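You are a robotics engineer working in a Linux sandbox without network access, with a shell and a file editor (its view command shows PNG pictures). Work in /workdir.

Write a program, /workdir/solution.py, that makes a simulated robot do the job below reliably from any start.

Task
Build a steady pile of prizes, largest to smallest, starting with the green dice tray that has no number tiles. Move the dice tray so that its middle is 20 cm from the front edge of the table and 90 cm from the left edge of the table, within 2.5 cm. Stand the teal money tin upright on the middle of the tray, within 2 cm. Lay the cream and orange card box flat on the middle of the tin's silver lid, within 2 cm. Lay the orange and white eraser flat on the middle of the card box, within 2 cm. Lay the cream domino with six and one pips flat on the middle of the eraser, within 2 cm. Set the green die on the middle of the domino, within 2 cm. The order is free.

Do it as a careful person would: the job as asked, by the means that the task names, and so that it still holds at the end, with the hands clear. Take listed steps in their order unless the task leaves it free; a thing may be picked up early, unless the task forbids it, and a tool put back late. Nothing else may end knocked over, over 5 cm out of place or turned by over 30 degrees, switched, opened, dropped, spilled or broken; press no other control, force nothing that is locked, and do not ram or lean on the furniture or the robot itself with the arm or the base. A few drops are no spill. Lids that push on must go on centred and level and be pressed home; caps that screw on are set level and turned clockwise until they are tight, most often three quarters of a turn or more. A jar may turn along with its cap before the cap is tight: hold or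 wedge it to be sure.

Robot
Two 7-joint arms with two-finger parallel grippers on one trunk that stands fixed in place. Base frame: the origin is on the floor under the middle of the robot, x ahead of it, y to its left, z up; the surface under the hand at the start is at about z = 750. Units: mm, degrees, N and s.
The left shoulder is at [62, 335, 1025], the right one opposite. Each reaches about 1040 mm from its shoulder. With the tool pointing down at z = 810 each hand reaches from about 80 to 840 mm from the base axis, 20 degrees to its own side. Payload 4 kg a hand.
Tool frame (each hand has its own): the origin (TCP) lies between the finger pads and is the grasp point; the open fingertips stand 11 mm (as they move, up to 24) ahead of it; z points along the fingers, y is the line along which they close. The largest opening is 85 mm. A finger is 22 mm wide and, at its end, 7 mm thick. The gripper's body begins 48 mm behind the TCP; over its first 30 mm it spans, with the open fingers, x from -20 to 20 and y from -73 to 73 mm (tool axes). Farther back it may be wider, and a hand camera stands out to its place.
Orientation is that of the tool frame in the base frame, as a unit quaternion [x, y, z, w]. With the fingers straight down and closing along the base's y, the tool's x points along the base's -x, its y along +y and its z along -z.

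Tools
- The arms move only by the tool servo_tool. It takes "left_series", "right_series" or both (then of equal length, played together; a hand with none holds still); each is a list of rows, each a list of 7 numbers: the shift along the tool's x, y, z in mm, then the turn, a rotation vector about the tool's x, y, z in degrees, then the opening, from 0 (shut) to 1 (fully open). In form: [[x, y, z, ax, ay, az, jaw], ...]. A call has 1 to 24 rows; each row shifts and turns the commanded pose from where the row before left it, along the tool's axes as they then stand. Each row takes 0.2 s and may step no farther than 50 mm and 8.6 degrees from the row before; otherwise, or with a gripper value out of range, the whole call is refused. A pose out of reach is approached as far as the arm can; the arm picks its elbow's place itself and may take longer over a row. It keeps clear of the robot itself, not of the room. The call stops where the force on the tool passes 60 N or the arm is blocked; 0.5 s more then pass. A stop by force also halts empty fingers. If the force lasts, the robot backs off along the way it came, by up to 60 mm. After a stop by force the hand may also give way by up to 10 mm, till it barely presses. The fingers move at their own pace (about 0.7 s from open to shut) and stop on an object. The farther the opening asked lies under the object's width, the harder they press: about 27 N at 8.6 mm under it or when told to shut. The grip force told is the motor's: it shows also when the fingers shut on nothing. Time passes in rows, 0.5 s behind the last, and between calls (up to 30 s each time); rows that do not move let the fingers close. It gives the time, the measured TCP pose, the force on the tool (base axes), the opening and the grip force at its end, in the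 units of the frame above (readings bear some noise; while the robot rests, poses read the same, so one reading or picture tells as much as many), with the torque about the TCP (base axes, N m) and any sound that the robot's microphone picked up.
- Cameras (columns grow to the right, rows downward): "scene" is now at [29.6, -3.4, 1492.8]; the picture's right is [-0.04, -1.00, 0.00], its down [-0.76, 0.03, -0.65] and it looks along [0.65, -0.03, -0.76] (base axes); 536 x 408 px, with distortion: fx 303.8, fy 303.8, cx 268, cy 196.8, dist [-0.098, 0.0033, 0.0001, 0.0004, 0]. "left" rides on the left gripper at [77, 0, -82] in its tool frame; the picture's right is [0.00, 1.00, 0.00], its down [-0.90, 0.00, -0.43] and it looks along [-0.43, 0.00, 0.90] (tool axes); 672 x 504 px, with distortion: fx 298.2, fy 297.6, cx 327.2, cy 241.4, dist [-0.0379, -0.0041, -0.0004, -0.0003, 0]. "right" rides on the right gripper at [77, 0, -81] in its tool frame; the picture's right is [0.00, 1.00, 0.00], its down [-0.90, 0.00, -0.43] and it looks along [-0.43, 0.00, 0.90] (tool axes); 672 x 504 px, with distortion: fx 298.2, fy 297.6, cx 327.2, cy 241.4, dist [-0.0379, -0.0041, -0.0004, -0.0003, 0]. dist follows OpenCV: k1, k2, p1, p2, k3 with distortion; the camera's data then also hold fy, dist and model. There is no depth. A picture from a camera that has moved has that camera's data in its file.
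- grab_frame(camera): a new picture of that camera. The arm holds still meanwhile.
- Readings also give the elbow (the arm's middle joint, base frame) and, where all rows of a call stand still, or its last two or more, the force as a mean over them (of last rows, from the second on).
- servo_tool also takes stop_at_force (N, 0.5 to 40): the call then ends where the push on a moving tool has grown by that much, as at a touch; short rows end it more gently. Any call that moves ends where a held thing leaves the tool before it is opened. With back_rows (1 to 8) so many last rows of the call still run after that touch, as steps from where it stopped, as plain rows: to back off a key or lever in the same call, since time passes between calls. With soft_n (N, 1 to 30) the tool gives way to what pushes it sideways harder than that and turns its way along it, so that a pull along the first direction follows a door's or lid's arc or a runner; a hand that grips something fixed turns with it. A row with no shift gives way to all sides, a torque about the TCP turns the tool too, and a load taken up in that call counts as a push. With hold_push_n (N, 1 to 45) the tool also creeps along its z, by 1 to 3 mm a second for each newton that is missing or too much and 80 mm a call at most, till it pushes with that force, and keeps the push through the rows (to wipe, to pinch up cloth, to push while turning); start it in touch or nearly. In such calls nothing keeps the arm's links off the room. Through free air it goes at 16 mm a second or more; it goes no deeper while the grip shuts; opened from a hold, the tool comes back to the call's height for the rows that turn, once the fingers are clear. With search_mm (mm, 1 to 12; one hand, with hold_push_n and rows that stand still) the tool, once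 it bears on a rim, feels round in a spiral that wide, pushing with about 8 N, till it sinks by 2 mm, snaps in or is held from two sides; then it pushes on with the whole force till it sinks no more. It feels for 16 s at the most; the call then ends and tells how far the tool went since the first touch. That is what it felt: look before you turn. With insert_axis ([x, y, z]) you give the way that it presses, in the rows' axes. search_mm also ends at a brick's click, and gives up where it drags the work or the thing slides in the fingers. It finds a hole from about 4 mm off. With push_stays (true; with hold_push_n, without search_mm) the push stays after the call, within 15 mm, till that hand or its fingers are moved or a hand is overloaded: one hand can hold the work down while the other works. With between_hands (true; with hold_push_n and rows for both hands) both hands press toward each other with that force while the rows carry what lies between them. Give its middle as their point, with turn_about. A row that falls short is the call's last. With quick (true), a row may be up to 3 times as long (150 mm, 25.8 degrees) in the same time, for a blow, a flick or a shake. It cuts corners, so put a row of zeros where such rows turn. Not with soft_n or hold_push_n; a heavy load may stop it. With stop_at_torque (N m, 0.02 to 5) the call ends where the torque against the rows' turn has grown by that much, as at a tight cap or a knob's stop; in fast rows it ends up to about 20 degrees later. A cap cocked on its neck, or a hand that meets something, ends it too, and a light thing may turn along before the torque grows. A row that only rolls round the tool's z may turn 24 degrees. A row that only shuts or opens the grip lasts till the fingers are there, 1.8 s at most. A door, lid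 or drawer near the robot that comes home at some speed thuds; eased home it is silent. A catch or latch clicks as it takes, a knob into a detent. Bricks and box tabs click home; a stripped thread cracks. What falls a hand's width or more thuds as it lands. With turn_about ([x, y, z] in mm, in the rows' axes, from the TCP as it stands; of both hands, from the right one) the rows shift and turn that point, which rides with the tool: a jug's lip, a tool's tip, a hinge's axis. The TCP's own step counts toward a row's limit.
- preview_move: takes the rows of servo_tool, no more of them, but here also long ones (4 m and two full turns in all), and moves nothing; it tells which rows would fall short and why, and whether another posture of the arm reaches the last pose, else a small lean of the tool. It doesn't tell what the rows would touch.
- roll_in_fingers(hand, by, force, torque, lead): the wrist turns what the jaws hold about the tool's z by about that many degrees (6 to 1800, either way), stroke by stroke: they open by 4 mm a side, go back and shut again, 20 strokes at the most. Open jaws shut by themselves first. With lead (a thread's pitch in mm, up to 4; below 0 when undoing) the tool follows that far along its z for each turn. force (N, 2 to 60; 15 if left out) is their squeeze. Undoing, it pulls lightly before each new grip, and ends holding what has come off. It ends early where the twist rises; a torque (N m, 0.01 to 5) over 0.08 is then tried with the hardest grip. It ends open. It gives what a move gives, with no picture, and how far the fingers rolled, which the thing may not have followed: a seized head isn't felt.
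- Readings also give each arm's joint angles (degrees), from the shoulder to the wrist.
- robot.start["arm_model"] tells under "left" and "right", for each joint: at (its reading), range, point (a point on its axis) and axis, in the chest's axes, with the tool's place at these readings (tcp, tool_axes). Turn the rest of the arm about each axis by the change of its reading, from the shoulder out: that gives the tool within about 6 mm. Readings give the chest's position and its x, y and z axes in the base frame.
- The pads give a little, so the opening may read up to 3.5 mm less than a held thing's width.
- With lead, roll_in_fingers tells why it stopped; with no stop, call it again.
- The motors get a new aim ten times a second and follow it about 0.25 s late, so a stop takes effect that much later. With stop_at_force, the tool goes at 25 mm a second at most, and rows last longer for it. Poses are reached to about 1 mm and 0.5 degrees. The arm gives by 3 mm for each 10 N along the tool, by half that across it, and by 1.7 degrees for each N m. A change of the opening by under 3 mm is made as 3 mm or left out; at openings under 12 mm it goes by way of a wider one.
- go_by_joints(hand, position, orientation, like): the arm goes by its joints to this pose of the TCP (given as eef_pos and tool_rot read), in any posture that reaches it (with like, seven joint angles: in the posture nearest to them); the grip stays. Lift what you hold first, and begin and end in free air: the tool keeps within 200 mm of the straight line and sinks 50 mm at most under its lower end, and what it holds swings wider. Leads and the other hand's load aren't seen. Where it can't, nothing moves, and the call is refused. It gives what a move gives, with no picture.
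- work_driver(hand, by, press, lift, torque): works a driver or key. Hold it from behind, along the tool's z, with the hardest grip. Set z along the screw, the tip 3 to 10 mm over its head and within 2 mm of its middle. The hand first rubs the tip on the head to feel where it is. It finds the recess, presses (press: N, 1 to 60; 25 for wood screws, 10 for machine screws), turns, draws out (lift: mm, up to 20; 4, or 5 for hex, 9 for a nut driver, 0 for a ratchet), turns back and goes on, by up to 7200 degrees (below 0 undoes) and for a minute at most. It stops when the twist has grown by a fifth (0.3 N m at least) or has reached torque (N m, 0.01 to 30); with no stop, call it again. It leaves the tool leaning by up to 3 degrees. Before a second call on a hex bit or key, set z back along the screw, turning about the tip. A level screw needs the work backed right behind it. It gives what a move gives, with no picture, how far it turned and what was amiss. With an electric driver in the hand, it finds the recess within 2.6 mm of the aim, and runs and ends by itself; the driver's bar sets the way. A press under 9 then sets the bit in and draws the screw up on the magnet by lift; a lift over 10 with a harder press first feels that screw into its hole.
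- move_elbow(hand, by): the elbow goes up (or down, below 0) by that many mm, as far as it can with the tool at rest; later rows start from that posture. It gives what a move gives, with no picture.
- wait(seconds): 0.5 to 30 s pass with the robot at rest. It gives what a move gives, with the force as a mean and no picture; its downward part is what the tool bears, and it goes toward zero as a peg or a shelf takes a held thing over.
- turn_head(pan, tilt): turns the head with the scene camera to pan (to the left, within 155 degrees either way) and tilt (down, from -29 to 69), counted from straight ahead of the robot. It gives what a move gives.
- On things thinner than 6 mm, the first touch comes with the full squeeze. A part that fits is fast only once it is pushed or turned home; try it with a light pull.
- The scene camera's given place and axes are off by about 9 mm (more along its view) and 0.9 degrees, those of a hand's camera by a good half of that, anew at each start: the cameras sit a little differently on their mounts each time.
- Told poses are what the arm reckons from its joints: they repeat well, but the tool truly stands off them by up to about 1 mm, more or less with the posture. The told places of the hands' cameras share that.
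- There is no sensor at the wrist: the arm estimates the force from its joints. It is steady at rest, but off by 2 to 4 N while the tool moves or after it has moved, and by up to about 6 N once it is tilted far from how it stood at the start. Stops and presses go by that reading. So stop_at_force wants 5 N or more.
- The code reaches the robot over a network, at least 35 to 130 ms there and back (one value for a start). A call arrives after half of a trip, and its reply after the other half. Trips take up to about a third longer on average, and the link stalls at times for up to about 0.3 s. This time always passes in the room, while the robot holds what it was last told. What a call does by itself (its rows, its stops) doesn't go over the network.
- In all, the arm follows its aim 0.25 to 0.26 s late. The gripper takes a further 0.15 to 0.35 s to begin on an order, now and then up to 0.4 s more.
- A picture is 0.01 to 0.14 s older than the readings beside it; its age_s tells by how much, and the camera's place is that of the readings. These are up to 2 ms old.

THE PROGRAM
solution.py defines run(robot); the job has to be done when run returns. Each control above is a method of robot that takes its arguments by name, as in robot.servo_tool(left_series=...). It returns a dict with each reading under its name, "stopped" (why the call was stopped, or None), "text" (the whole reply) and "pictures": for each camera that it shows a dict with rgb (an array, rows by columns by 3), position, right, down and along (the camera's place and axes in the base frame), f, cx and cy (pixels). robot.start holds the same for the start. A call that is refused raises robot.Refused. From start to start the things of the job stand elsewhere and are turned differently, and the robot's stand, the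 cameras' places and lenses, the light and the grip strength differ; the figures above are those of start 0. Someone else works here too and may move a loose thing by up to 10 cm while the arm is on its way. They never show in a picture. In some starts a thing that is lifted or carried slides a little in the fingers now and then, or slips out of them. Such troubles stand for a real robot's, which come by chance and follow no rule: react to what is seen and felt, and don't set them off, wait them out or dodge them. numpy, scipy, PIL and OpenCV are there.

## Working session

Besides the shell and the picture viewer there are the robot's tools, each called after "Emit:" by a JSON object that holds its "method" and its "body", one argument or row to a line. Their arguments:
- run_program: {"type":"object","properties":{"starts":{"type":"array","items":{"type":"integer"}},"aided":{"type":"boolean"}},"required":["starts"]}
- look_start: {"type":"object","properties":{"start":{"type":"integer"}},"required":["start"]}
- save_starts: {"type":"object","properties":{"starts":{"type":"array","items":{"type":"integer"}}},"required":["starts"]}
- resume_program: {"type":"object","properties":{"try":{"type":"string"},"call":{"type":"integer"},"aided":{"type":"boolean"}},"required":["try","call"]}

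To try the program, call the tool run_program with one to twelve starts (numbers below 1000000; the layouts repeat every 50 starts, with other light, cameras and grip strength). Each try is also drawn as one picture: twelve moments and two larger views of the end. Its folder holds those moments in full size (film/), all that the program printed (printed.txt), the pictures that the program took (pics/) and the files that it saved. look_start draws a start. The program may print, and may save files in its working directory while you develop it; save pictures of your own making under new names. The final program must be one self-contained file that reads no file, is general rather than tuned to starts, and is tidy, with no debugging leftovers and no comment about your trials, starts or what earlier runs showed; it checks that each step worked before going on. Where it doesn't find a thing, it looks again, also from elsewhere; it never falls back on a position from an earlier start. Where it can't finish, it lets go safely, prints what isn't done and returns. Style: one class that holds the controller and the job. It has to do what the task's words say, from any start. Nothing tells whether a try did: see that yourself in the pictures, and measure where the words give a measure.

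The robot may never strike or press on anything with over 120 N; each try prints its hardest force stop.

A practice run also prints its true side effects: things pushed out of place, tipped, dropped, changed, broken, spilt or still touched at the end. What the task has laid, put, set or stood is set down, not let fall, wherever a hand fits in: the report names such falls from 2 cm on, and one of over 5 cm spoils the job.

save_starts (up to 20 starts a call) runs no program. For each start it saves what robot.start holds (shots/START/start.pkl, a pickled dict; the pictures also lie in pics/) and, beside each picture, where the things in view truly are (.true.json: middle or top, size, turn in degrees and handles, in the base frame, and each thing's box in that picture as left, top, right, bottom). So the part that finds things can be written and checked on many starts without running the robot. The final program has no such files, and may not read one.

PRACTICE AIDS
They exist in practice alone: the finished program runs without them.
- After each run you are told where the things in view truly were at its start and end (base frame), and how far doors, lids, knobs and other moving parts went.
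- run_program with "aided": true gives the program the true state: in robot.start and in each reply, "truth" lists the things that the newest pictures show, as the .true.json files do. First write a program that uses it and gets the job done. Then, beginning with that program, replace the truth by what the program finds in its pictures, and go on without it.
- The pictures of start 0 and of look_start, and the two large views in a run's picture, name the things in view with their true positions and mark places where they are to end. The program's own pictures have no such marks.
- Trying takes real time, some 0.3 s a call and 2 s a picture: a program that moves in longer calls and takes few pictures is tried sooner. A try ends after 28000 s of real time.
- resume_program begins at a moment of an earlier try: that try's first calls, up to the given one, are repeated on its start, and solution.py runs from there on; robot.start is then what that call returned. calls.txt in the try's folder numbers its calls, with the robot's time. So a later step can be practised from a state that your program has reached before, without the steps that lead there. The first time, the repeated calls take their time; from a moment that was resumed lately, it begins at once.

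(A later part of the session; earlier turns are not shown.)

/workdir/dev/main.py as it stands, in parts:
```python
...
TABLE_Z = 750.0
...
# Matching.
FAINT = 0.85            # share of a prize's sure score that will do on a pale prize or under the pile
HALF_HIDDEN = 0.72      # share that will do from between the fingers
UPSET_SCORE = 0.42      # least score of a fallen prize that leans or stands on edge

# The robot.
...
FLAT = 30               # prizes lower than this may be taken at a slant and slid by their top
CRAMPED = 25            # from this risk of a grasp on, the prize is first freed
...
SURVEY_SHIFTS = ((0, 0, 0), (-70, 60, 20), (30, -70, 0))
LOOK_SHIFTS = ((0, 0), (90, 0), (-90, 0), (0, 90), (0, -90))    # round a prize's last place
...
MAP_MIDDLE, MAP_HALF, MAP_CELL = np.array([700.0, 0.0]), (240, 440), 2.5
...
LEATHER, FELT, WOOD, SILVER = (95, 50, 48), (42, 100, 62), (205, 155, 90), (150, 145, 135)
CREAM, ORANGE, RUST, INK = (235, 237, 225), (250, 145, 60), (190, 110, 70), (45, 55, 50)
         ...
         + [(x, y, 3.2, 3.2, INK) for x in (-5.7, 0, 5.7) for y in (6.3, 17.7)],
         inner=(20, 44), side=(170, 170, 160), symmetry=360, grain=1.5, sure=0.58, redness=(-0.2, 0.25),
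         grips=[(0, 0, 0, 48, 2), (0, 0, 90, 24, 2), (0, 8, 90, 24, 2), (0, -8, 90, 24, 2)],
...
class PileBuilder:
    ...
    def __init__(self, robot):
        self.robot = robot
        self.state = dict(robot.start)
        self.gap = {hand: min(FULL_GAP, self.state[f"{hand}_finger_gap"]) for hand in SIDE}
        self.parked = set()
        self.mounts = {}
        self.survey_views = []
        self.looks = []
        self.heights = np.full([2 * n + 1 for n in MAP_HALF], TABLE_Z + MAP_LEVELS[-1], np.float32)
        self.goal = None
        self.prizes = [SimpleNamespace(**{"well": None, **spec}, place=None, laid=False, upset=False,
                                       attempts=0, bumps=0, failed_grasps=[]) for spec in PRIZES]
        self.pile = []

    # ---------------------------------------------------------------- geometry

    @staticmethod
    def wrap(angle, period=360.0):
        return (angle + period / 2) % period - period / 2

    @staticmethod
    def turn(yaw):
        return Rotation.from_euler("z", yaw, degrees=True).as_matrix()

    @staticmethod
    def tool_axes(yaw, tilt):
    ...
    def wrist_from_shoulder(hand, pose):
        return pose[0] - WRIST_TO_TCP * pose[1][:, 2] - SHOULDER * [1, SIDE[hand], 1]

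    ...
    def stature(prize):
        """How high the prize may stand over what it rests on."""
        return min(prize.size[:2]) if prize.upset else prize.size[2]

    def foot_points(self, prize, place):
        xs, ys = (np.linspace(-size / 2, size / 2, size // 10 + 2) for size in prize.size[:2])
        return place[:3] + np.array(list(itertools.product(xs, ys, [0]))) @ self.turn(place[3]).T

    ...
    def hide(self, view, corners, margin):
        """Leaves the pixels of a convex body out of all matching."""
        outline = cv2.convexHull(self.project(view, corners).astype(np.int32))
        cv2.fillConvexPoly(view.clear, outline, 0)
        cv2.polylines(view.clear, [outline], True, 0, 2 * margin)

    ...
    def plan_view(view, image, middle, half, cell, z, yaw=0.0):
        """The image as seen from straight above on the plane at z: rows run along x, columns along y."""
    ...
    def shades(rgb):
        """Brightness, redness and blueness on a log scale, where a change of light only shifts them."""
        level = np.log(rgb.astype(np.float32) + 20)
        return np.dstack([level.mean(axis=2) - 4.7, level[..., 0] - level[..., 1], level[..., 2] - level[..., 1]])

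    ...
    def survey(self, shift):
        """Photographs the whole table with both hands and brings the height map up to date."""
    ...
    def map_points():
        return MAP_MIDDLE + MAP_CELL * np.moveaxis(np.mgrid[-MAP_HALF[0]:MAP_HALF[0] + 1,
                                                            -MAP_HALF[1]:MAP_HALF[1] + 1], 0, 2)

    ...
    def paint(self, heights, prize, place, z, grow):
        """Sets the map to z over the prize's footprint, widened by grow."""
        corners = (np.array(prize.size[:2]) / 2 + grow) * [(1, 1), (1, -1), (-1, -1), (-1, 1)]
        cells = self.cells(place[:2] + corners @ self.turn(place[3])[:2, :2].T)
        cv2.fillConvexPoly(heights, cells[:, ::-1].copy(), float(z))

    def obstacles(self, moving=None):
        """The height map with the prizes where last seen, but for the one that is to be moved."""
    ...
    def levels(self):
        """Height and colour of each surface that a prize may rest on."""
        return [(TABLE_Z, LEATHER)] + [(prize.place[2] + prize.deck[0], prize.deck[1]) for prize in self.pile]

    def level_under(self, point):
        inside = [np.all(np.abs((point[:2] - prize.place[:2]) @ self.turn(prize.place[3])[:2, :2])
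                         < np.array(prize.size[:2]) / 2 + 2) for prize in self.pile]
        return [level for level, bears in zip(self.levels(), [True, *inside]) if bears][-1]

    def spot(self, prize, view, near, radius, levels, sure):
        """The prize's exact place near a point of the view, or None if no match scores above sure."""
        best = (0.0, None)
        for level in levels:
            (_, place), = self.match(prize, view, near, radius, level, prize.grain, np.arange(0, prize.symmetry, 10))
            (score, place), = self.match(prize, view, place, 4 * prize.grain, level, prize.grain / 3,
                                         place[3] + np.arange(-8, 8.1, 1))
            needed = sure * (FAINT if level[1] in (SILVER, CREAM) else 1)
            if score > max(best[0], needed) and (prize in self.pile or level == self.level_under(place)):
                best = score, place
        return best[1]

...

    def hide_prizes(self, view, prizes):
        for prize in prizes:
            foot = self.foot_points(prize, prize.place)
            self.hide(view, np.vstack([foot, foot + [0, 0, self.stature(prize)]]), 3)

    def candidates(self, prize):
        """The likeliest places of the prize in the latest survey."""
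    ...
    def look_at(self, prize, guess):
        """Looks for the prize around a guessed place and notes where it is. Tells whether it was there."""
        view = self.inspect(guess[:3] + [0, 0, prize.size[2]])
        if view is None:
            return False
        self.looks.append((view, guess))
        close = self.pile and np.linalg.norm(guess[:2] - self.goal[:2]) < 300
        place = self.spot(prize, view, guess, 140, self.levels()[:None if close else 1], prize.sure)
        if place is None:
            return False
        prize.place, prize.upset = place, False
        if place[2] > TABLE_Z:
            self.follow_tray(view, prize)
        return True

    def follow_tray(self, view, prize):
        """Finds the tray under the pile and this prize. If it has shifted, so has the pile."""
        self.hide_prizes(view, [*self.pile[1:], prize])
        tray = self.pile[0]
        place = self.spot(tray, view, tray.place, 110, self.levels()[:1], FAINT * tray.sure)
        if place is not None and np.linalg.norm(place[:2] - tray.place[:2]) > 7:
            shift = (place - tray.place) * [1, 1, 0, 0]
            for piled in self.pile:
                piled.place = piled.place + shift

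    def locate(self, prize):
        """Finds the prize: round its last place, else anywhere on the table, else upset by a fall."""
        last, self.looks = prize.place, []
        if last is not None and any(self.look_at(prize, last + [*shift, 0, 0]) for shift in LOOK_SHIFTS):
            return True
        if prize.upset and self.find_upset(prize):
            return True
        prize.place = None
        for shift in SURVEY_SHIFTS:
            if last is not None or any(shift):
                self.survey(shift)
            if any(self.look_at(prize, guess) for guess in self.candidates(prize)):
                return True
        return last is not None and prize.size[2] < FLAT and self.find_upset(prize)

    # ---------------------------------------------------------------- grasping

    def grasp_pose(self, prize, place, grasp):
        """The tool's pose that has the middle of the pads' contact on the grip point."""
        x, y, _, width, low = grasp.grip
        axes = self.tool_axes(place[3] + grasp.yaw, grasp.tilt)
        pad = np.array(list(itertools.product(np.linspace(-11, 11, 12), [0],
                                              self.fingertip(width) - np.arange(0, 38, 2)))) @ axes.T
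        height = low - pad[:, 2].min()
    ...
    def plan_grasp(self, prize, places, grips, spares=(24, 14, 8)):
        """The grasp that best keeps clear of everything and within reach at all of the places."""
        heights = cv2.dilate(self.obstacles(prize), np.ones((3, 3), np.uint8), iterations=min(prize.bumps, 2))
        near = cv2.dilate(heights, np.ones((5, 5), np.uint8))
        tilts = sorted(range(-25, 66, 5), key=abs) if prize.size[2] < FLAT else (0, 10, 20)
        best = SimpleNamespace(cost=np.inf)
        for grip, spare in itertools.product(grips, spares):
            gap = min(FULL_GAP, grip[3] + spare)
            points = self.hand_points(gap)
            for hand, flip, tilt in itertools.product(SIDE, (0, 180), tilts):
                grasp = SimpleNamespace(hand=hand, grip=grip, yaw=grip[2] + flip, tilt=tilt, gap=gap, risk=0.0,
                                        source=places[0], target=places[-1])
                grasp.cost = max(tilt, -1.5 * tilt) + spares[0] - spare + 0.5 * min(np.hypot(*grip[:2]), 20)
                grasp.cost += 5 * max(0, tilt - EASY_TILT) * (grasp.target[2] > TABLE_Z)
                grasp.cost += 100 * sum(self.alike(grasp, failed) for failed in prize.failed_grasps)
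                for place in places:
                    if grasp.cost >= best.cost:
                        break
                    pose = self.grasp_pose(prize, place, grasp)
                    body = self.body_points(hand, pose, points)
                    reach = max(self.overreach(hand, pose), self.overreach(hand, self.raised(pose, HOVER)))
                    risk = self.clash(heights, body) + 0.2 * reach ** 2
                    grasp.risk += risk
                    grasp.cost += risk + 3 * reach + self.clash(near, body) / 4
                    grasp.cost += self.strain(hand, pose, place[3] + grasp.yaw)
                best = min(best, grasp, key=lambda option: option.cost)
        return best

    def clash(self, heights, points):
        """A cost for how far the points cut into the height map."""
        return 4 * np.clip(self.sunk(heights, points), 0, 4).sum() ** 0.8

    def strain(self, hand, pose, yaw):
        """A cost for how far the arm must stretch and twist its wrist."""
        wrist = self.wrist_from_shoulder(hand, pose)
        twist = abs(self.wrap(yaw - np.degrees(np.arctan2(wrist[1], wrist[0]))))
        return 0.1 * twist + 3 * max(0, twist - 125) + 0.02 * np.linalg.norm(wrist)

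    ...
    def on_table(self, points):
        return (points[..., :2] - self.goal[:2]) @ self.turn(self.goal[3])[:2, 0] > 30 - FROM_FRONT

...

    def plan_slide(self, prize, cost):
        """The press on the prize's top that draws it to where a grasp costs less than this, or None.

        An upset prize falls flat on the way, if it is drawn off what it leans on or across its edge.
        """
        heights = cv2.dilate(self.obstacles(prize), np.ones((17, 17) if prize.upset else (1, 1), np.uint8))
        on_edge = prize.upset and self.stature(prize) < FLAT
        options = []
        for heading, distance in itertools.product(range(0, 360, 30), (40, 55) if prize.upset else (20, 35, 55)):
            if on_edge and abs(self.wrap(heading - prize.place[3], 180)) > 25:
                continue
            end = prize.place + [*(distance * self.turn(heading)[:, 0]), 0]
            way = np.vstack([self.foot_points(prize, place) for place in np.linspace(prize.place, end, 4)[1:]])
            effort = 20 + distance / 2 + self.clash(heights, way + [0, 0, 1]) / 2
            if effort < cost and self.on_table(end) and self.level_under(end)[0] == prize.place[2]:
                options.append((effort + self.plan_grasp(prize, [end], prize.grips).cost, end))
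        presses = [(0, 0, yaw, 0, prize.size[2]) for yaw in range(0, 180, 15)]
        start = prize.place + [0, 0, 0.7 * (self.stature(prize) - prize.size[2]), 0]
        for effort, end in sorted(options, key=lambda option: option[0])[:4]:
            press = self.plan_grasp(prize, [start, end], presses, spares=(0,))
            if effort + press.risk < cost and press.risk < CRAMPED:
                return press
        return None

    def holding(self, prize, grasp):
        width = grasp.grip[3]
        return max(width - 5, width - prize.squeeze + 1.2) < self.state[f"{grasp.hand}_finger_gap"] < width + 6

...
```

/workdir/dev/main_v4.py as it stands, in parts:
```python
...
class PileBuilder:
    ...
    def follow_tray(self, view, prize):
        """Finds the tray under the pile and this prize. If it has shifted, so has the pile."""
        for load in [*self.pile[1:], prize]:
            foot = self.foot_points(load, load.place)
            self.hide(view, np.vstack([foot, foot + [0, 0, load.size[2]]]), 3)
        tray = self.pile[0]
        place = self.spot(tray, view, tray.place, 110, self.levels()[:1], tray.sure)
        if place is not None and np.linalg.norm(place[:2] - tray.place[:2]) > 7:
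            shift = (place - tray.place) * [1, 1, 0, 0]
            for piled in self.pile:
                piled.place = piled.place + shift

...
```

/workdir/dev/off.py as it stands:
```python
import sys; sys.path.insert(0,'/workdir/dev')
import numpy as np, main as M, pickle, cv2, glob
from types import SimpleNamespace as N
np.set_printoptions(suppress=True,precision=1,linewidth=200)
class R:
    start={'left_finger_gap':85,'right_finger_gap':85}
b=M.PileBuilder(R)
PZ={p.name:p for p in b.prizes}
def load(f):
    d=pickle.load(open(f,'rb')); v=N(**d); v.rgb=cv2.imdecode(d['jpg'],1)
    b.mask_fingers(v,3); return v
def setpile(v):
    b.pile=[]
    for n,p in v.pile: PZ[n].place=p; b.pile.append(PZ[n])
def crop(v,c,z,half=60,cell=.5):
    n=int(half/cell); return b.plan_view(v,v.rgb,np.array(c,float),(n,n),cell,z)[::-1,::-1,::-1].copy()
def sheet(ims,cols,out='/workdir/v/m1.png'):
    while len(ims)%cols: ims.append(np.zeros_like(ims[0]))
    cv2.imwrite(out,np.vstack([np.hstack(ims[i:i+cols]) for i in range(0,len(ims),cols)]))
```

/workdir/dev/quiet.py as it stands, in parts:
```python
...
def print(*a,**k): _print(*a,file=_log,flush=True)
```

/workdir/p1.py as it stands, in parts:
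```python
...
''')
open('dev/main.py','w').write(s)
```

View /workdir/v/m1.png

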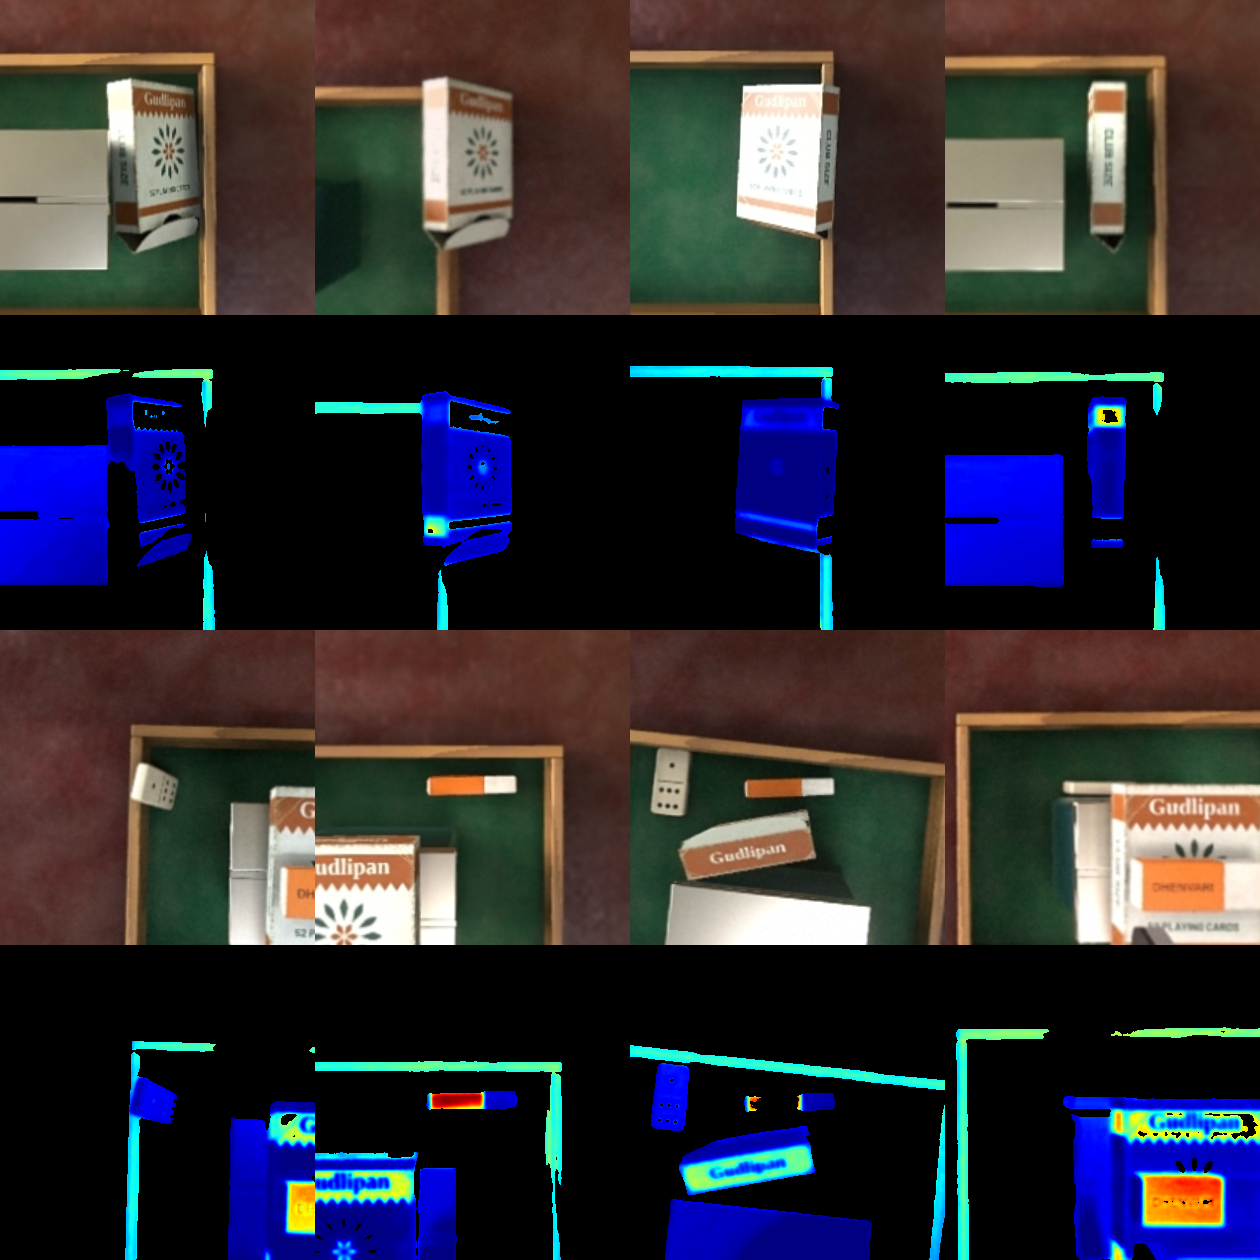

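```bash
cd /workdir; python3 - <<'E'
s=open('dev/main.py').read()
def rep(a,b):
    global s
    assert s.count(a)==1,(s.count(a),a)
    s=s.replace(a,b)
def between(a,b,new):
    global s
    i=s.index(a); j=s.index(b,i)
    s=s[:i]+new+s[j:]
between("    @staticmethod\n    def on_edge","    def hide_prizes",'''    def pale_pixels(self, view):
        """Where the view shows the cream or the bright orange of a prize, but not the tray's wood."""
        light, red, blue = np.moveaxis(self.shades(cv2.GaussianBlur(view.rgb, (0, 0), 0.7)), 2, 0)
        light -= np.median(light[view.clear > 0])
        pale = ((light > 0.35) & (red - blue < 0.33)) | ((light > 0.1) & (red - blue > 1))
        return cv2.morphologyEx(pale.astype(np.uint8) * 255, cv2.MORPH_CLOSE, np.ones((11, 11), np.uint8))

    def spot_upset(self, prize, views, near):
        """The rough place of something pale that the views agree on where the table was bare, or None."""
        for view in views:
            self.hide_prizes(view, [other for other in self.prizes[1:] if other is not prize and other.place is not None])
        masks = [(view, self.pale_pixels(view) & view.clear) for view in views]
        points = self.map_points()
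        bare = ((cv2.dilate(self.heights, np.ones((7, 7), np.uint8)) <= TABLE_Z)
                & (np.linalg.norm(points - near[:2], axis=2) < 170))
        largest = np.zeros((0, 2))
        for z in TABLE_Z + np.arange(5, 65, 5):
            pale, clear = (sum(self.plan_view(view, image, MAP_MIDDLE, MAP_HALF, MAP_CELL, z) > 127 for view, image in images)
                           for images in (masks, [(view, view.clear) for view in views]))
            count, labels = cv2.connectedComponents((bare & (pale >= np.maximum(clear, 2))).astype(np.uint8))
            largest = max([largest, *(points[labels == label] for label in range(1, count))], key=len)
        if len(largest) * MAP_CELL ** 2 < 0.3 * max(prize.size) * prize.size[2]:
            return None
        long_axis = np.linalg.svd(largest - largest.mean(axis=0), full_matrices=False)[2][0]
        yaw = np.degrees(np.arctan2(long_axis[1], long_axis[0])) - 90 * np.argmax(prize.size)
        self.dbg = len(largest) * MAP_CELL ** 2
        return np.array([*largest.mean(axis=0), self.level_under(largest.mean(axis=0))[0], yaw])

''')
open('dev/main.py','w').write(s)
E
cat > t34.py <<'E'
import sys,time,itertools; sys.path.insert(0,'dev')
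from off import *
C=[('025_start200',28,'card box'),('024_start200',28,'card box'),('025_start223',28,'card box'),('025_start223',79,'card box'),('025_start223',91,'card box'),('025_start223',109,'card box'),('025_start220',31,'card box'),('025_start220',82,'card box'),('025_start217',28,'card box'),('025_start214',28,'card box'),('025_start214',83,'card box'),('025_start211',28,'card box'),('025_start211',83,'card box'),('025_start220',110,'domino'),('025_start223',156,'domino'),('025_start217',166,'green die'),('025_start211',138,'green die'),('025_start220',161,'domino'),('025_start220',174,'domino'),('025_start223',214,'domino'),('025_start200',79,'card box')]
for r,n0,name in C:
    V=[load(f'runs/{r}/v{n:03d}.pkl') for n in range(n0,n0+5)]; t=([v.T[name] for v in V if name in v.T]+[None])[0]
    for p in b.prizes: p.place=None; p.upset=False
    setpile(V[0]); p=PZ[name]
    hs=[f for f in sorted(glob.glob(f'runs/{r}/h*.npz')) if int(f[-7:-4])<=30]
    b.heights=np.load(hs[-1])['h'].astype(np.float32)
    for q in b.pile[:1]: b.paint(b.heights,q,q.place,750,8)
    t0=time.time(); pl=b.spot_upset(p,V,V[0].origin)
    print(r,n0,name,t and (t['tilt'],t['centre']),pl if pl is None else (np.r_[pl[:2]-t['centre'][:2],pl[2],b.wrap(pl[3]-t['yaw']-90,180)] if t else pl,b.dbg),round(time.time()-t0,1))
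E
timeout 500 python3 t34.py
```

```text
025_start200 28 card box (52, [643.0, -131.0, 789.0]) (array([-10.8,  -2.5, 756. ,   4.7]), 2656.25) 0.5
024_start200 28 card box (141, [634.0, -141.0, 785.0]) (array([  8.1,  -5.3, 756. ,  23.2]), 3618.75) 0.5
025_start223 28 card box (0, [563.0, -106.0, 798.0]) (array([-11.9,  -1. , 756. ,   2.8]), 5775.0) 0.7
025_start223 79 card box (50, [568.0, -138.0, 782.0]) (array([-10.9,  -5.5, 750. ,   9.1]), 3512.5) 0.8
025_start223 91 card box (58, [568.0, -134.0, 784.0]) (array([-10.8,  -1.8, 750. ,  10.8]), 3125.0) 0.5
025_start223 109 card box (90, [568.0, -148.0, 784.0]) (array([ -0.5,  -0.8, 750. ,  67.5]), 1306.25) 0.4
025_start220 31 card box (0, [612.0, -37.0, 798.0]) (array([ -8. ,  -2.2, 756. ,  -0.3]), 6762.5) 0.5
025_start220 82 card box (27, [639.0, -36.0, 780.0]) (array([ -1.1,  -0.2, 750. ,  -8.1]), 4906.25) 0.5
025_start217 28 card box (0, [663.0, -25.0, 798.0]) (array([ -6.6,  -1. , 756. ,  -0.9]), 6468.75) 0.4
025_start214 28 card box (144, [444.0, -38.0, 784.0]) (array([  9. ,  -3.6, 756. ,  21. ]), 4018.75) 0.4
025_start214 83 card box (144, [444.0, -38.0, 784.0]) (array([  1.7,   6. , 756. ,   0.7]), 5043.75) 0.5
025_start211 28 card box (90, [546.0, -75.0, 790.0]) (array([  1.8,  -0.5, 756. ,  69. ]), 1062.5) 0.5
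025_start211 83 card box (90, [546.0, -75.0, 790.0]) (array([ -2.4,  -0.1, 756. ,  58.7]), 1225.0) 0.4
025_start220 110 domino (72, [564.0, 152.0, 781.0]) (array([ -0.5,   1.8, 756. , -80.9]), 368.75) 0.5
025_start223 156 domino (180, [724.0, 55.0, 754.0]) (array([ -2.3,   1. , 750. ,   0.6]), 956.25) 0.5
025_start217 166 green die (0, [650.0, 15.0, 796.0]) (array([  0.5,   1.4, 756. , -26.4]), 156.25) 0.5
025_start211 138 green die (0, [555.0, -41.0, 855.0]) None 0.5
025_start220 161 domino (72, [564.0, 152.0, 781.0]) None 0.6
025_start220 174 domino (72, [564.0, 152.0, 781.0]) None 0.7
025_start223 214 domino (180, [724.0, 55.0, 754.0]) (array([ -3.3,  -0.3, 750. ,   0.6]), 968.75) 0.6
025_start200 79 card box (52, [643.0, -131.0, 789.0]) None 0.6
```

```bash
cd /workdir; grep "^spot dice tray" runs/025_start214/log.txt | sed -e 's/  */ /g' | cut -c1-120 | head -24; echo; for f in runs/02[12]*/log.txt; do grep -B1 "^lies dice tray" $f | grep "^spot" | sed -e 's/.*\[(//' -e 's/,.*//' | tr '\n' ' '; done; echo; for f in runs/02[12]*/log.txt; do grep "^spot dice tray" $f | head -1 | sed -e 's/.*\[(//' -e 's/,.*//' | tr '\n' ' '; done; echo; grep -n "held thing left" -B12 -A8 runs/025_start220/log.txt | sed -e 's/  */ /g' -e 's/array//g' | cut -c1-210
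```

```text
spot dice tray v 13 [469.1 221.7 750. 0. ] [(0.82, 750)] err [ 1.1 -0.3 0. ] ([468.0, 222.0, 769.0], 0)
spot dice tray v 14 [469.1 221.7 750. 0. ] [(0.79, 750)] err [ 1.1 -0.3 0. ] ([468.0, 222.0, 769.0], 0)
spot dice tray v 15 [469.1 220.4 750. 0. ] [(0.74, 750)] err [ 1.1 -1.6 0. ] ([468.0, 222.0, 769.0], 0)
spot dice tray v 16 [469.1 220.4 750. 0. ] [(0.68, 750)] err [ 1.1 -1.6 0. ] ([468.0, 222.0, 769.0], 0)
spot dice tray v 17 [420. 49.7 750. 0. ] [(0.82, 750)] err [ 1. -0.3 0. ] ([419.0, 50.0, 769.0], 0)
spot dice tray v 22 [420. 48.3 750. 0. ] [(0.83, 750)] err [ 1. -1.7 0. ] ([419.0, 50.0, 769.0], 0)
spot dice tray v 78 [420. 51. 750. 0.] [(0.61, 750)] err [1. 1. 0.] ([419.0, 50.0, 769.0], 0)
spot dice tray v 89 None [(0.6, 750)] err None ([419.0, 50.0, 769.0], 0)
spot dice tray v 90 None [(0.6, 750)] err None ([419.0, 50.0, 769.0], 0)
spot dice tray v 91 None [(0.66, 750)] err None ([419.0, 50.0, 769.0], 0)
spot dice tray v 92 None [(0.63, 750)] err None ([419.0, 50.0, 769.0], 0)
spot dice tray v 93 None [(0.57, 750)] err None ([419.0, 50.0, 769.0], 0)
spot dice tray v 106 None [(0.59, 750)] err None ([419.0, 50.0, 769.0], 0)
spot dice tray v 107 None [(0.61, 750)] err None ([419.0, 50.0, 769.0], 0)
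spot dice tray v 108 None [(0.22, 750)] err None ([419.0, 50.0, 769.0], 0)
spot dice tray v 121 None [(0.6, 750)] err None ([419.0, 50.0, 769.0], 0)
spot dice tray v 122 None [(0.61, 750)] err None ([419.0, 50.0, 769.0], 0)
spot dice tray v 123 None [(0.58, 750)] err None ([419.0, 50.0, 769.0], 0)
spot dice tray v 136 None [(0.6, 750)] err None ([419.0, 50.0, 769.0], 0)
spot dice tray v 137 None [(0.61, 750)] err None ([419.0, 50.0, 769.0], 0)
spot dice tray v 138 None [(0.59, 750)] err None ([419.0, 50.0, 769.0], 0)
spot dice tray v 139 None [(0.6, 750)] err None ([419.0, 50.0, 769.0], 0)
spot dice tray v 140 None [(0.61, 750)] err None ([419.0, 50.0, 769.0], 0)
spot dice tray v 141 None [(0.6, 750)] err None ([419.0, 50.0, 769.0], 0)

0.83 0.84 0.84 0.83 0.82 0.83 0.83 0.84 0.82 0.82 0.81 0.85 0.83 0.81 
0.83 0.84 0.85 0.82 0.8 0.84 0.85 0.85 0.84 0.83 0.83 0.86 0.84 0.81 
310- cmd call right 0 [ 400. -479.5 1100.4] F [1.1, -0.4, 0.6] gap 85.3 0.0 q [-52 2 -25 95 -4 74 28] t 676.5 
311- cmd call left 0 [686.9 25.5 999.4] F [0.6, 0.5, -1.2] gap 84.7 0.1 q [ 31 53 14 32 -7 86 -24] t 681.0 
312- cmd call left 6 [722.7 19.3 835.3] F [0.2, 1.2, -0.8] gap 84.7 0.1 q [ 31 64 15 40 -10 68 -22] t 683.0 
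313-spot eraser v 95 [722.5 21.5 750. 0. ] [(0.87, 750)] err [-0.5 0.5 0. ] ([723.0, 21.0, 756.0], 0)
314- cmd call left 1 [722.7 19.4 835.3] F [0.2, 1.2, -0.9] gap 84.7 0.1 q [ 31 64 15 40 -10 68 -22] t 685.2 
315- cmd call left 9 8 [721. 20.8 793.3] F [1.0, 0.2, -1.1] gap 84.7 0.0 q [ 32 66 15 43 -10 63 -23] t 687.6 
316-spot eraser v 96 [722.5 21.5 750. 0. ] [(0.8, 750)] err [-0.5 0.5 0. ] ([723.0, 21.0, 756.0], 0)
317- cmd call left 9 8 [721. 22. 771.8] F [0.3, 1.2, 0.3] gap 84.7 0.1 q [ 32 67 15 44 -10 60 -23] t 691.4 
318-spot eraser v 97 [723.9 21.5 750. -2. ] [(0.8, 750)] err [ 0.9 0.5 -2. ] ([723.0, 21.0, 756.0], 0)
319- cmd call left 1 [720.9 21.9 773.4] F [0.1, -0.4, 0.5] gap 61.9 40.5 q [ 31 67 14 45 -10 60 -22] t 694.1 
320-pick eraser True
321- cmd call left 3 [721.1 21.3 789.1] F [0.3, 0.4, -1.4] gap 61.2 0.6 q [ 32 66 15 44 -10 62 -22] t 695.3 
322: cmd call left 11 [712.5 22. 790.6] F [0.8, -0.5, -1.2] gap 52.0 0.0 q [ 32 64 15 47 -10 60 -22] t 696.1 stopped in row 2 (left hand): the held thing left the tool; the commanded pose is now the measured on
323- cmd call left 1 [712.4 22.2 790.7] F [0.4, -0.5, -1.2] gap 72.1 0.1 q [ 32 64 15 47 -10 60 -22] t 697.2 
324- cmd call left 1 [712.5 22.3 790.7] F [0.5, -0.5, -1.0] gap 52.0 0.1 q [ 32 64 15 47 -10 60 -22] t 698.4 
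325-DROP eraser 87 {'name': 'eraser', 'centre': [724.0, 22.0, 756.0], 'size': [62.0, 22.0, 12.0], 'yaw': -91.0, 'tilt': 0, 'foot_top_z': [750.0, 762.0]}
326- cmd call left 1 [712.5 22.3 790.7] F [0.6, -0.5, -1.0] gap 84.7 0.0 q [ 32 64 15 47 -10 60 -22] t 700.9 
327- cmd call left 7 [712.6 22.3 850.5] F [0.0, -0.1, -1.1] gap 84.7 0.1 q [ 32 61 15 43 -9 68 -22] t 702.9 
328-transfer eraser False
329- cmd call left 6 [ 685.2 24.9 1000.5] F [1.1, 0.5, -2.5] gap 84.7 0.0 q [ 32 52 15 34 -8 86 -23] t 704.7 
330- cmd call left 0 [ 652.6 23. 1000.1] F [1.1, 0.0, -0.7] gap 84.7 0.0 q [ 30 43 -2 54 9 71 -33] t 706.3 
```

```bash
cd /workdir; grep -n "row 1 steps farther" -B22 -A14 runs/025_start217/log.txt | sed -e 's/  */ /g' -e 's/array//g' -e 's/cmd call //' | cut -c1-200; grep -n "NOTE left hand out" -B7 -A4 runs/025_start200/log.txt | sed -e 's/  */ /g' -e 's/array//g' -e 's/cmd call //' | cut -c1-230 | head -14
```

```text
488-pick domino False
489- right 6 [610.9 10.7 999. ] F [-1.1, -1.7, 1.3] gap 72.4 0.0 q [ 36 49 8 40 -2 88 -48] t 1028.8 
490- right 1 [611.1 11. 999.9] F [-1.2, -1.8, 0.2] gap 85.3 0.1 q [ 36 49 8 40 -2 88 -48] t 1030.1 
491- right 0 [ 561.6 7.9 1000.5] F [1.0, -0.8, -0.7] gap 85.3 0.0 q [ 28 35 -19 69 23 67 -50] t 1032.2 
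492- right 2 [569. 7.5 964.2] F [0.7, -0.6, 1.0] gap 85.3 0.1 q [ 28 38 -18 72 24 62 -52] t 1033.3 
493-spot domino v 129 [623.5 8.5 756. 163. ] [(0.52, 750), (0.8, 756), (0.31, 846)] err [1.5 0.5 1. ] ([622.0, 8.0, 760.0], 0)
494-spot dice tray v 129 [564.4 51.9 750. 0. ] [(0.81, 750)] err [2.4 0.9 0. ] ([562.0, 51.0, 769.0], 0)
495-grasp domino right (0, 0, 0, 48) yaw 0 tilt 5 gap 72 cost 100 risk 0 [623.5 8.5 756. 163. ] [ 740. -145. 750. 360.2]
496- right 2 [ 561.1 8.2 1000.2] F [-0.4, -0.4, -1.7] gap 85.3 0.0 q [ 29 35 -18 70 23 67 -50] t 1039.2 
497- right 0 [ 606.4 -11.6 1000.7] F [-0.4, -1.3, 0.4] gap 85.3 0.1 q [ 28 54 1 30 -4 100 134] t 1049.3 
498- right 6 [624.5 7.8 837.5] F [-0.8, -1.8, 2.5] gap 85.3 0.0 q [ 30 62 1 42 -5 80 135] t 1051.2 
499-spot domino v 130 None [(0.28, 756)] err None ([622.0, 8.0, 760.0], 0)
500- right 1 [624.6 8. 837.9] F [-1.0, -1.9, 2.5] gap 72.4 0.0 q [ 30 62 1 42 -5 79 135] t 1054.3 
501- right 8 8 [625. 8.3 798.5] F [-1.2, -1.0, 1.7] gap 72.4 0.0 q [ 29 64 1 44 -5 75 135] t 1056.6 
502-spot domino v 131 None [(0.26, 756)] err None ([622.0, 8.0, 760.0], 0)
503- right 8 8 [624.4 8.1 780.3] F [-0.6, 0.0, 3.6] gap 72.4 0.2 q [ 29 65 1 45 -5 73 136] t 1060.5 
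504-spot domino v 132 None [(0.27, 756)] err None ([622.0, 8.0, 760.0], 0)
505- right 1 [624.6 8.1 780.6] F [-0.6, -0.1, 3.6] gap 47.9 19.9 q [ 29 65 1 45 -5 73 136] t 1063.6 
506-pick domino True
507- right 14 [625.1 8.1 889.1] F [0.1, -0.6, -0.5] gap 47.9 20.4 q [ 29 60 0 37 -4 87 134] t 1067.1 
508- right 22 [657.4 -34.7 887.8] F [-0.9, 0.5, -0.4] gap 47.9 20.1 q [ 17 78 -93 26 87 108 175] t 1071.7 
509- NOTE right hand out of reach, approached as far as the arm can row 13 (row 13: joint 7 at its end (1 is at the shoulder); short by 5.0 mm and 5.0 degrees)
510: right 22 [657.4 -34.7 887.8] F [-0.9, 0.5, -0.4] gap 47.9 20.1 q [ 17 78 -93 26 87 108 175] t 1071.7 refused: row 1 steps farther than a row can; nothing moved
511- right 1 [657.5 -34.7 889.5] F [0.5, -0.8, -0.2] gap 47.9 20.3 q [ 16 77 -93 26 86 108 176] t 1072.6 
512- right 12 [624.9 7.8 887.5] F [0.4, -1.8, -0.1] gap 47.9 20.6 q [ 15 78 -96 35 83 105 111] t 1075.7 
513- right 18 8 [624.5 8.3 798.9] F [0.1, -0.9, 1.2] gap 47.9 20.4 q [ 12 85 -93 44 84 97 106] t 1079.9 
514- right 24 5 [624.9 8.6 780.4] F [-0.3, -1.6, 2.8] gap 47.9 19.5 q [ 12 87 -94 43 86 97 107] t 1084.1 stopped in row 17 (right hand): the force on the tool changed by as much as was asked; the comm
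515- right 1 5 [624.8 8.5 780.6] F [-0.1, -1.7, 1.0] gap 47.9 20.5 q [ 11 87 -94 44 86 96 107] t 1085.0 
516- right 1 [624.8 8.5 780.5] F [-0.3, -1.8, 0.9] gap 72.0 0.1 q [ 11 87 -94 44 86 96 107] t 1086.2 
517- right 7 [624.6 8.9 840.2] F [-0.7, 0.1, -0.1] gap 72.0 0.1 q [ 13 82 -94 40 82 100 109] t 1088.4 
518-transfer domino False
519- right 6 [ 607.2 -11. 1000.2] F [-0.7, -1.2, -0.7] gap 72.0 0.1 q [ 16 67 -90 29 73 112 115] t 1090.2 
520- right 1 [ 607.1 -11. 1000.2] F [-0.8, -1.2, -0.6] gap 85.3 0.1 q [ 16 67 -90 29 73 112 115] t 1091.5 
521- right 0 [ 562.7 9. 1000.6] F [0.3, -0.3, 0.2] gap 85.3 0.1 q [ 29 36 -19 69 23 67 -50] t 1100.6 
522- right 2 [570.4 9.1 964.8] F [-1.8, -1.2, 1.0] gap 85.3 0.0 q [ 29 38 -18 72 24 62 -51] t 1101.7 
523-spot domino v 133 [623.5 9.4 756. 164. ] [(0.53, 750), (0.8, 756), (0.32, 846)] err [1.5 0.4 1. ] ([622.0, 9.0, 760.0], 0)
524-spot dice tray v 133 [564.4 51.9 750. 0. ] [(0.81, 750)] err [2.4 0.9 0. ] ([562.0, 51.0, 769.0], 0)
282- left 3 [ 621.9 799.2 1060.7] F [0.9, 1.3, 0.2] gap 85.1 0.0 q [-40 43 0 45 -1 67 0] t 675.9 
283- left 0 [ 672.1 779.1 1059.8] F [-2.0, 0.8, -0.7] gap 85.1 0.0 q [-36 44 0 46 0 60 0] t 677.0 
284- left 5 [713.9 808.9 950.7] F [-0.9, -0.2, -1.2] gap 85.1 0.1 q [-37 55 0 44 0 51 1] t 678.5 
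285-spot card box v 92 None [(0.45, 750)] err None ([643.0, -131.0, 789.0], 52)
286- left 5 [ 672. 779. 1059.7] F [-1.6, 0.1, -1.9] gap 85.1 0.1 q [-37 44 0 47 0 60 1] t 681.5 
287- left 0 [ 531.7 848.2 1065.2] F [0.4, 1.1, 0.2] gap 85.1 0.2 q [-53 51 8 27 -22 91 55] t 685.0 
288- left 1 [ 544.8 866.6 1065.5] F [0.2, -0.5, -1.1] gap 85.1 0.0 q [-55 62 8 2 -25 103 49] t 686.5 
289: NOTE left hand out of reach, approached as far as the arm can row 1 (row 1: joint 4 at its end (1 is at the shoulder); short by 4.0 mm and 0.0 degrees)
290-spot card box v 93 None [(0.46, 750)] err None ([643.0, -131.0, 789.0], 52)
291- left 0 [ 631. 885.8 1060.5] F [-0.6, -0.2, -1.6] gap 85.1 0.0 q [-39 52 20 31 -19 68 6] t 691.0 
292- left 1 [ 632.4 888. 1059.7] F [-0.5, -0.3, -1.3] gap 85.1 0.1 q [-40 52 20 30 -19 69 6] t 691.8 
293-spot card box v 94 None [(0.44, 750)] err None ([643.0, -131.0, 789.0], 52)
--
356- left 3 [ 624.4 799.5 1059.7] F [0.5, 0.0, -0.8] gap 85.1 0.0 q [-40 43 0 46 0 66 1] t 839.5 
```

```bash
cd /workdir; python3 - <<'E'
s=open('dev/main.py').read()
def rep(a,b):
    global s
    assert s.count(a)==1,(s.count(a),a)
    s=s.replace(a,b)
def between(a,b,new):
    global s
    i=s.index(a); j=s.index(b,i)
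    s=s[:i]+new+s[j:]
rep('''UPSET_SCORE = 0.42      # least score of a fallen prize that leans or stands on edge
''','''BLANK_SCORE = 0.8       # least score of a prize's blank back
''')
rep('''         inner=(20, 44), side=(170, 170, 160), symmetry=360''','''         back=[(0, 0, 24, 48, CREAM)],
         inner=(20, 44), side=(170, 170, 160), symmetry=360''')
rep('''SimpleNamespace(**{"well": None, **spec}, place=None, laid=False, upset=False,
''','''SimpleNamespace(**{"well": None, "back": None, **spec}, place=None, laid=False, upset=None,
''')
rep('''        return min(prize.size[:2]) if prize.upset else prize.size[2]
''','''        return min(prize.size[:2]) if prize.upset else prize.size[2]
''')
between("    def spot_upset(self","    def hide_prizes",'''    def pale_patch(self, views, near):
        """The map points of the largest pale thing that the views agree on where the table was bare."""
        def views_showing(images, z):
            return sum(self.plan_view(view, image, MAP_MIDDLE, MAP_HALF, MAP_CELL, z) > 127
                       for view, image in zip(views, images))

        clear = [view.clear for view in views]
        pale = [view.clear & self.pale_pixels(view) for view in views]
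        points = self.map_points()
        bare = cv2.dilate(self.heights, np.ones((7, 7), np.uint8)) <= TABLE_Z
        bare &= np.linalg.norm(points - near[:2], axis=2) < 170
        largest = np.zeros((0, 2))
        for z in TABLE_Z + np.arange(5, 65, 5):
            agreed = bare & (views_showing(pale, z) >= np.maximum(views_showing(clear, z), 2))
            count, labels = cv2.connectedComponents(agreed.astype(np.uint8))
            largest = max([largest, *(points[labels == label] for label in range(1, count))], key=len)
        return largest

    def find_upset(self, prize):
        """Searches the latest looks for the fallen prize, leaning, on edge or face down. Tells whether it is there."""
        for view in self.looks:
            self.hide_prizes(view, [other for other in self.prizes[1:] if other is not prize])
        patch = self.pale_patch(self.looks, prize.place)
        if len(patch) * MAP_CELL ** 2 < 0.3 * max(prize.size) * prize.size[2]:
            return False
        middle = patch.mean(axis=0)
        lengthwise = np.linalg.svd(patch - middle, full_matrices=False)[2][0]
        yaw = np.degrees(np.arctan2(lengthwise[1], lengthwise[0])) - 90 * np.argmax(prize.size)
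        level = self.level_under(middle)
        prize.place, prize.upset = np.array([*middle, level[0], yaw]), SimpleNamespace(patch=patch - middle)
        blank = SimpleNamespace(**{**vars(prize), "face": prize.back, "inner": None})
        if prize.back and any(self.spot(blank, view, prize.place, 15, [level], BLANK_SCORE) is not None
                              for view in self.looks):
            prize.face, prize.inner, prize.upset = prize.back, None, None
        return True

''')
rep('''        for prize in prizes:
            foot = self.foot_points(prize, prize.place)
            self.hide(view, np.vstack([foot, foot + [0, 0, self.stature(prize)]]), 3)
''','''        for prize in prizes:
            if prize.place is not None:
                foot = self.foot_points(prize, prize.place)
                self.hide(view, np.vstack([foot, foot + [0, 0, self.stature(prize)]]), 3)
''')
rep("self.looks.append((view, guess))","self.looks.append(view)")
rep("prize.place, prize.upset = place, False","prize.place, prize.upset = place, None")
rep("self.levels()[:1], FAINT * tray.sure)","self.levels()[:1], tray.sure)")
rep('''            needed = sure * (FAINT if level[1] in (SILVER, CREAM) else 1)
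''','''            needed = sure * (FAINT if level[1] in (SILVER, CREAM) or (prize.well and prize.laid) else 1)
''')
rep("will do on a pale prize or under the pile","will do on a pale prize, or for the tray in use")
between("    def locate(self, prize):","    # ---------------------------------------------------------------- grasping",'''    def locate(self, prize):
        """Finds the prize: round its last place, lying flat or upset by a fall, else anywhere on the table."""
        last, self.looks = prize.place, []
        if prize.face is prize.back and prize.laid and last is not None and self.level_under(last)[1] == CREAM:
            return True     # a blank back does not show on the pile, so its setting down by touch has to do
        if last is not None and (any(self.look_at(prize, last + [*shift, 0, 0]) for shift in LOOK_SHIFTS)
                                 or (prize.size[2] < FLAT and self.find_upset(prize))):
            return True
        prize.place = None
        for shift in SURVEY_SHIFTS:
            if last is not None or any(shift):
                self.survey(shift)
            if any(self.look_at(prize, guess) for guess in self.candidates(prize)):
                return True
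        return False

''')
rep("grasp.cost += self.strain(hand, pose, place[3] + grasp.yaw)","grasp.cost += self.strain(hand, pose, grasp.source[3] + grasp.yaw, place[3] - grasp.source[3])")
rep('''    def strain(self, hand, pose, yaw):
        """A cost for how far the arm must stretch and twist its wrist."""
        wrist = self.wrist_from_shoulder(hand, pose)
        twist = abs(self.wrap(yaw - np.degrees(np.arctan2(wrist[1], wrist[0]))))
''','''    def strain(self, hand, pose, yaw, turned):
        """A cost for how far the arm must stretch and twist its wrist, once it has turned on from that yaw."""
        wrist = self.wrist_from_shoulder(hand, pose)
        twist = abs(self.wrap(yaw - np.degrees(np.arctan2(wrist[1], wrist[0]))) + turned)
''')
between("    def plan_slide(self","    def holding(",'''    def plan_slide(self, prize, cost):
        """The press on the prize's top that draws it to where a grasp costs less than this, or None.

        An upset prize is drawn by its rear edge, crosswise and off what it leans on, so that it falls flat.
        """
        heights, patch, distances = self.obstacles(prize), np.zeros((1, 2)), (20, 35, 55)
        if prize.upset:
            heights, patch, distances = cv2.dilate(heights, np.ones((17, 17), np.uint8)), prize.upset.patch, (55,)
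        options = []
        for heading, distance in itertools.product(range(0, 360, 30), distances):
            direction = self.turn(prize.place[3] + heading)[:, 0]
            end = prize.place + [*(distance * direction), 0]
            way = np.vstack([self.foot_points(prize, place) for place in np.linspace(prize.place, end, 4)[1:]])
            along = patch @ direction[:2]
            effort = 20 + distance / 2 + np.ptp(along) + self.clash(heights, way + [0, 0, 1]) / 2
            if effort < cost and self.on_table(end) and self.level_under(end)[0] == prize.place[2]:
                point = min(0, along.min() + 9) * self.turn(heading)[:2, 0]
                options.append((effort + self.plan_grasp(prize, [end], prize.grips).cost, end, point))
        start = prize.place + [0, 0, 0.7 * (self.stature(prize) - prize.size[2]), 0]
        for effort, end, point in sorted(options, key=lambda option: option[0])[:4]:
            presses = [(*point, yaw, 0, prize.size[2]) for yaw in range(0, 180, 15)]
            press = self.plan_grasp(prize, [start, end], presses, spares=(0,))
            if effort + press.risk < cost and press.risk < CRAMPED:
                return press
        return None

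''')
open('dev/main.py','w').write(s)
E
cat > t34.py <<'E'
import sys,time,itertools; sys.path.insert(0,'dev')
from off import *
C=[('025_start200',28,'card box'),('025_start223',28,'card box'),('025_start223',91,'card box'),('025_start223',109,'card box'),('025_start220',31,'card box'),('025_start220',82,'card box'),('025_start217',28,'card box'),('025_start214',83,'card box'),('025_start211',83,'card box'),('025_start220',110,'domino'),('025_start223',156,'domino'),('025_start217',166,'green die')]
for r,n0,name in C:
    V=[load(f'runs/{r}/v{n:03d}.pkl') for n in range(n0,n0+5)]; t=([v.T[name] for v in V if name in v.T]+[None])[0]
    for p in b.prizes: p.place=None; p.upset=None
    setpile(V[0]); p=PZ[name]; b.goal=b.pile[0].place.copy()
    hs=[f for f in sorted(glob.glob(f'runs/{r}/h*.npz')) if int(f[-7:-4])<=30]
    b.heights=np.load(hs[-1])['h'].astype(np.float32)
    for q in b.pile[:1]: b.paint(b.heights,q,q.place,750,8)
    b.looks=V; p.place=np.array([*V[0].origin[:2],750,0]); t0=time.time(); ok=b.find_upset(p)
    print(r,n0,name,t['tilt'],t['centre'],ok,p.place,bool(p.upset),b.goal,round(time.time()-t0,1))
    if not p.upset: continue
    if p.place[2]>750:
        for q in b.pile[1:]: q.place=None
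        b.pile=b.pile[:1]
    t0=time.time(); g=b.plan_slide(p,np.inf); print('      ',g and (g.hand,g.tilt,round(g.risk),'press at',b.grasp_pose(p,p.place,g)[0][:2],'by',(g.target-g.source)[:2]),round(time.time()-t0,1))
E
timeout 500 python3 t34.py
```

```text
025_start200 28 card box 52 [643.0, -131.0, 789.0] True [ 632.2 -133.5  756.     7.7] True [617.3 -50.3 750.    0. ] 0.5
       ('right', 0, 0, 'press at', array([ 633.9, -145.5]), 'by', array([-7.4, 54.5])) 1.0
025_start223 28 card box 0 [563.0, -106.0, 798.0] True [ 551.1 -107.   756.     2.8] True [518.7  -0.3 750.    0. ] 0.5
       ('right', 0, 0, 'press at', array([ 552.4, -133.7]), 'by', array([-2.7, 54.9])) 1.1
025_start223 91 card box 58 [568.0, -134.0, 784.0] True [ 557.2 -135.8  750.    10.8] True [518.7  -0.3 750.    0. ] 0.6
       ('right', 0, 0, 'press at', array([ 553.7, -117.3]), 'by', array([ 10.3, -54. ])) 1.1
025_start223 109 card box 90 [568.0, -148.0, 784.0] True [ 567.5 -148.8  750.     0.5] True [518.7  -0.3 750.    0. ] 0.4
       ('right', 0, 0, 'press at', array([ 567.4, -146.3]), 'by', array([  0.5, -55. ])) 0.7
025_start220 31 card box 0 [612.0, -37.0, 798.0] True [604.  -39.2 756.   -0.3] True [516.  47. 750.   0.] 0.5
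       ('right', -5, 0, 'press at', array([618.2, -79.5]), 'by', array([-27.2,  47.8])) 0.9
025_start220 82 card box 27 [639.0, -36.0, 780.0] True [637.9 -36.2 750.   -9.1] True [516.  47. 750.   0.] 0.5
       ('right', 0, 0, 'press at', array([626.8,  -6.9]), 'by', array([ 19.6, -51.4])) 1.3
025_start217 28 card box 0 [663.0, -25.0, 798.0] True [656.4 -26.  756.    4.1] True [565.8  50.5 750.    0. ] 0.5
       None 2.5
025_start214 83 card box 144 [444.0, -38.0, 784.0] True [445.7 -32.  756.   -2.3] True [420.   49.7 750.    0. ] 0.5
       ('right', 0, 0, 'press at', array([459.9, -58.9]), 'by', array([-25.6,  48.7])) 1.1
025_start211 83 card box 90 [546.0, -75.0, 790.0] True [543.6 -75.1 756.   -0.3] True [518.7   3.  750.    0. ] 0.6
       ('right', 0, 0, 'press at', array([549.9, -86.1]), 'by', array([-27.3,  47.8])) 1.2
025_start220 110 domino 72 [564.0, 152.0, 781.0] True [563.5 153.8 756.  -93.9] True [509.3  49.7 750.    0. ] 1.9
       ('left', 5, 7, 'press at', array([568. , 146.8]), 'by', array([-30.7, -45.7])) 1.0
025_start223 156 domino 180 [724.0, 55.0, 754.0] True [721.7  56.  750.  -47.4] False [518.7  -0.3 750.    0. ] 0.7
025_start217 166 green die 0 [650.0, 15.0, 796.0] True [ 650.5   16.4  756.  -102.4] True [565.8  50.5 750.    0. ] 0.4
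       None 1.8
```

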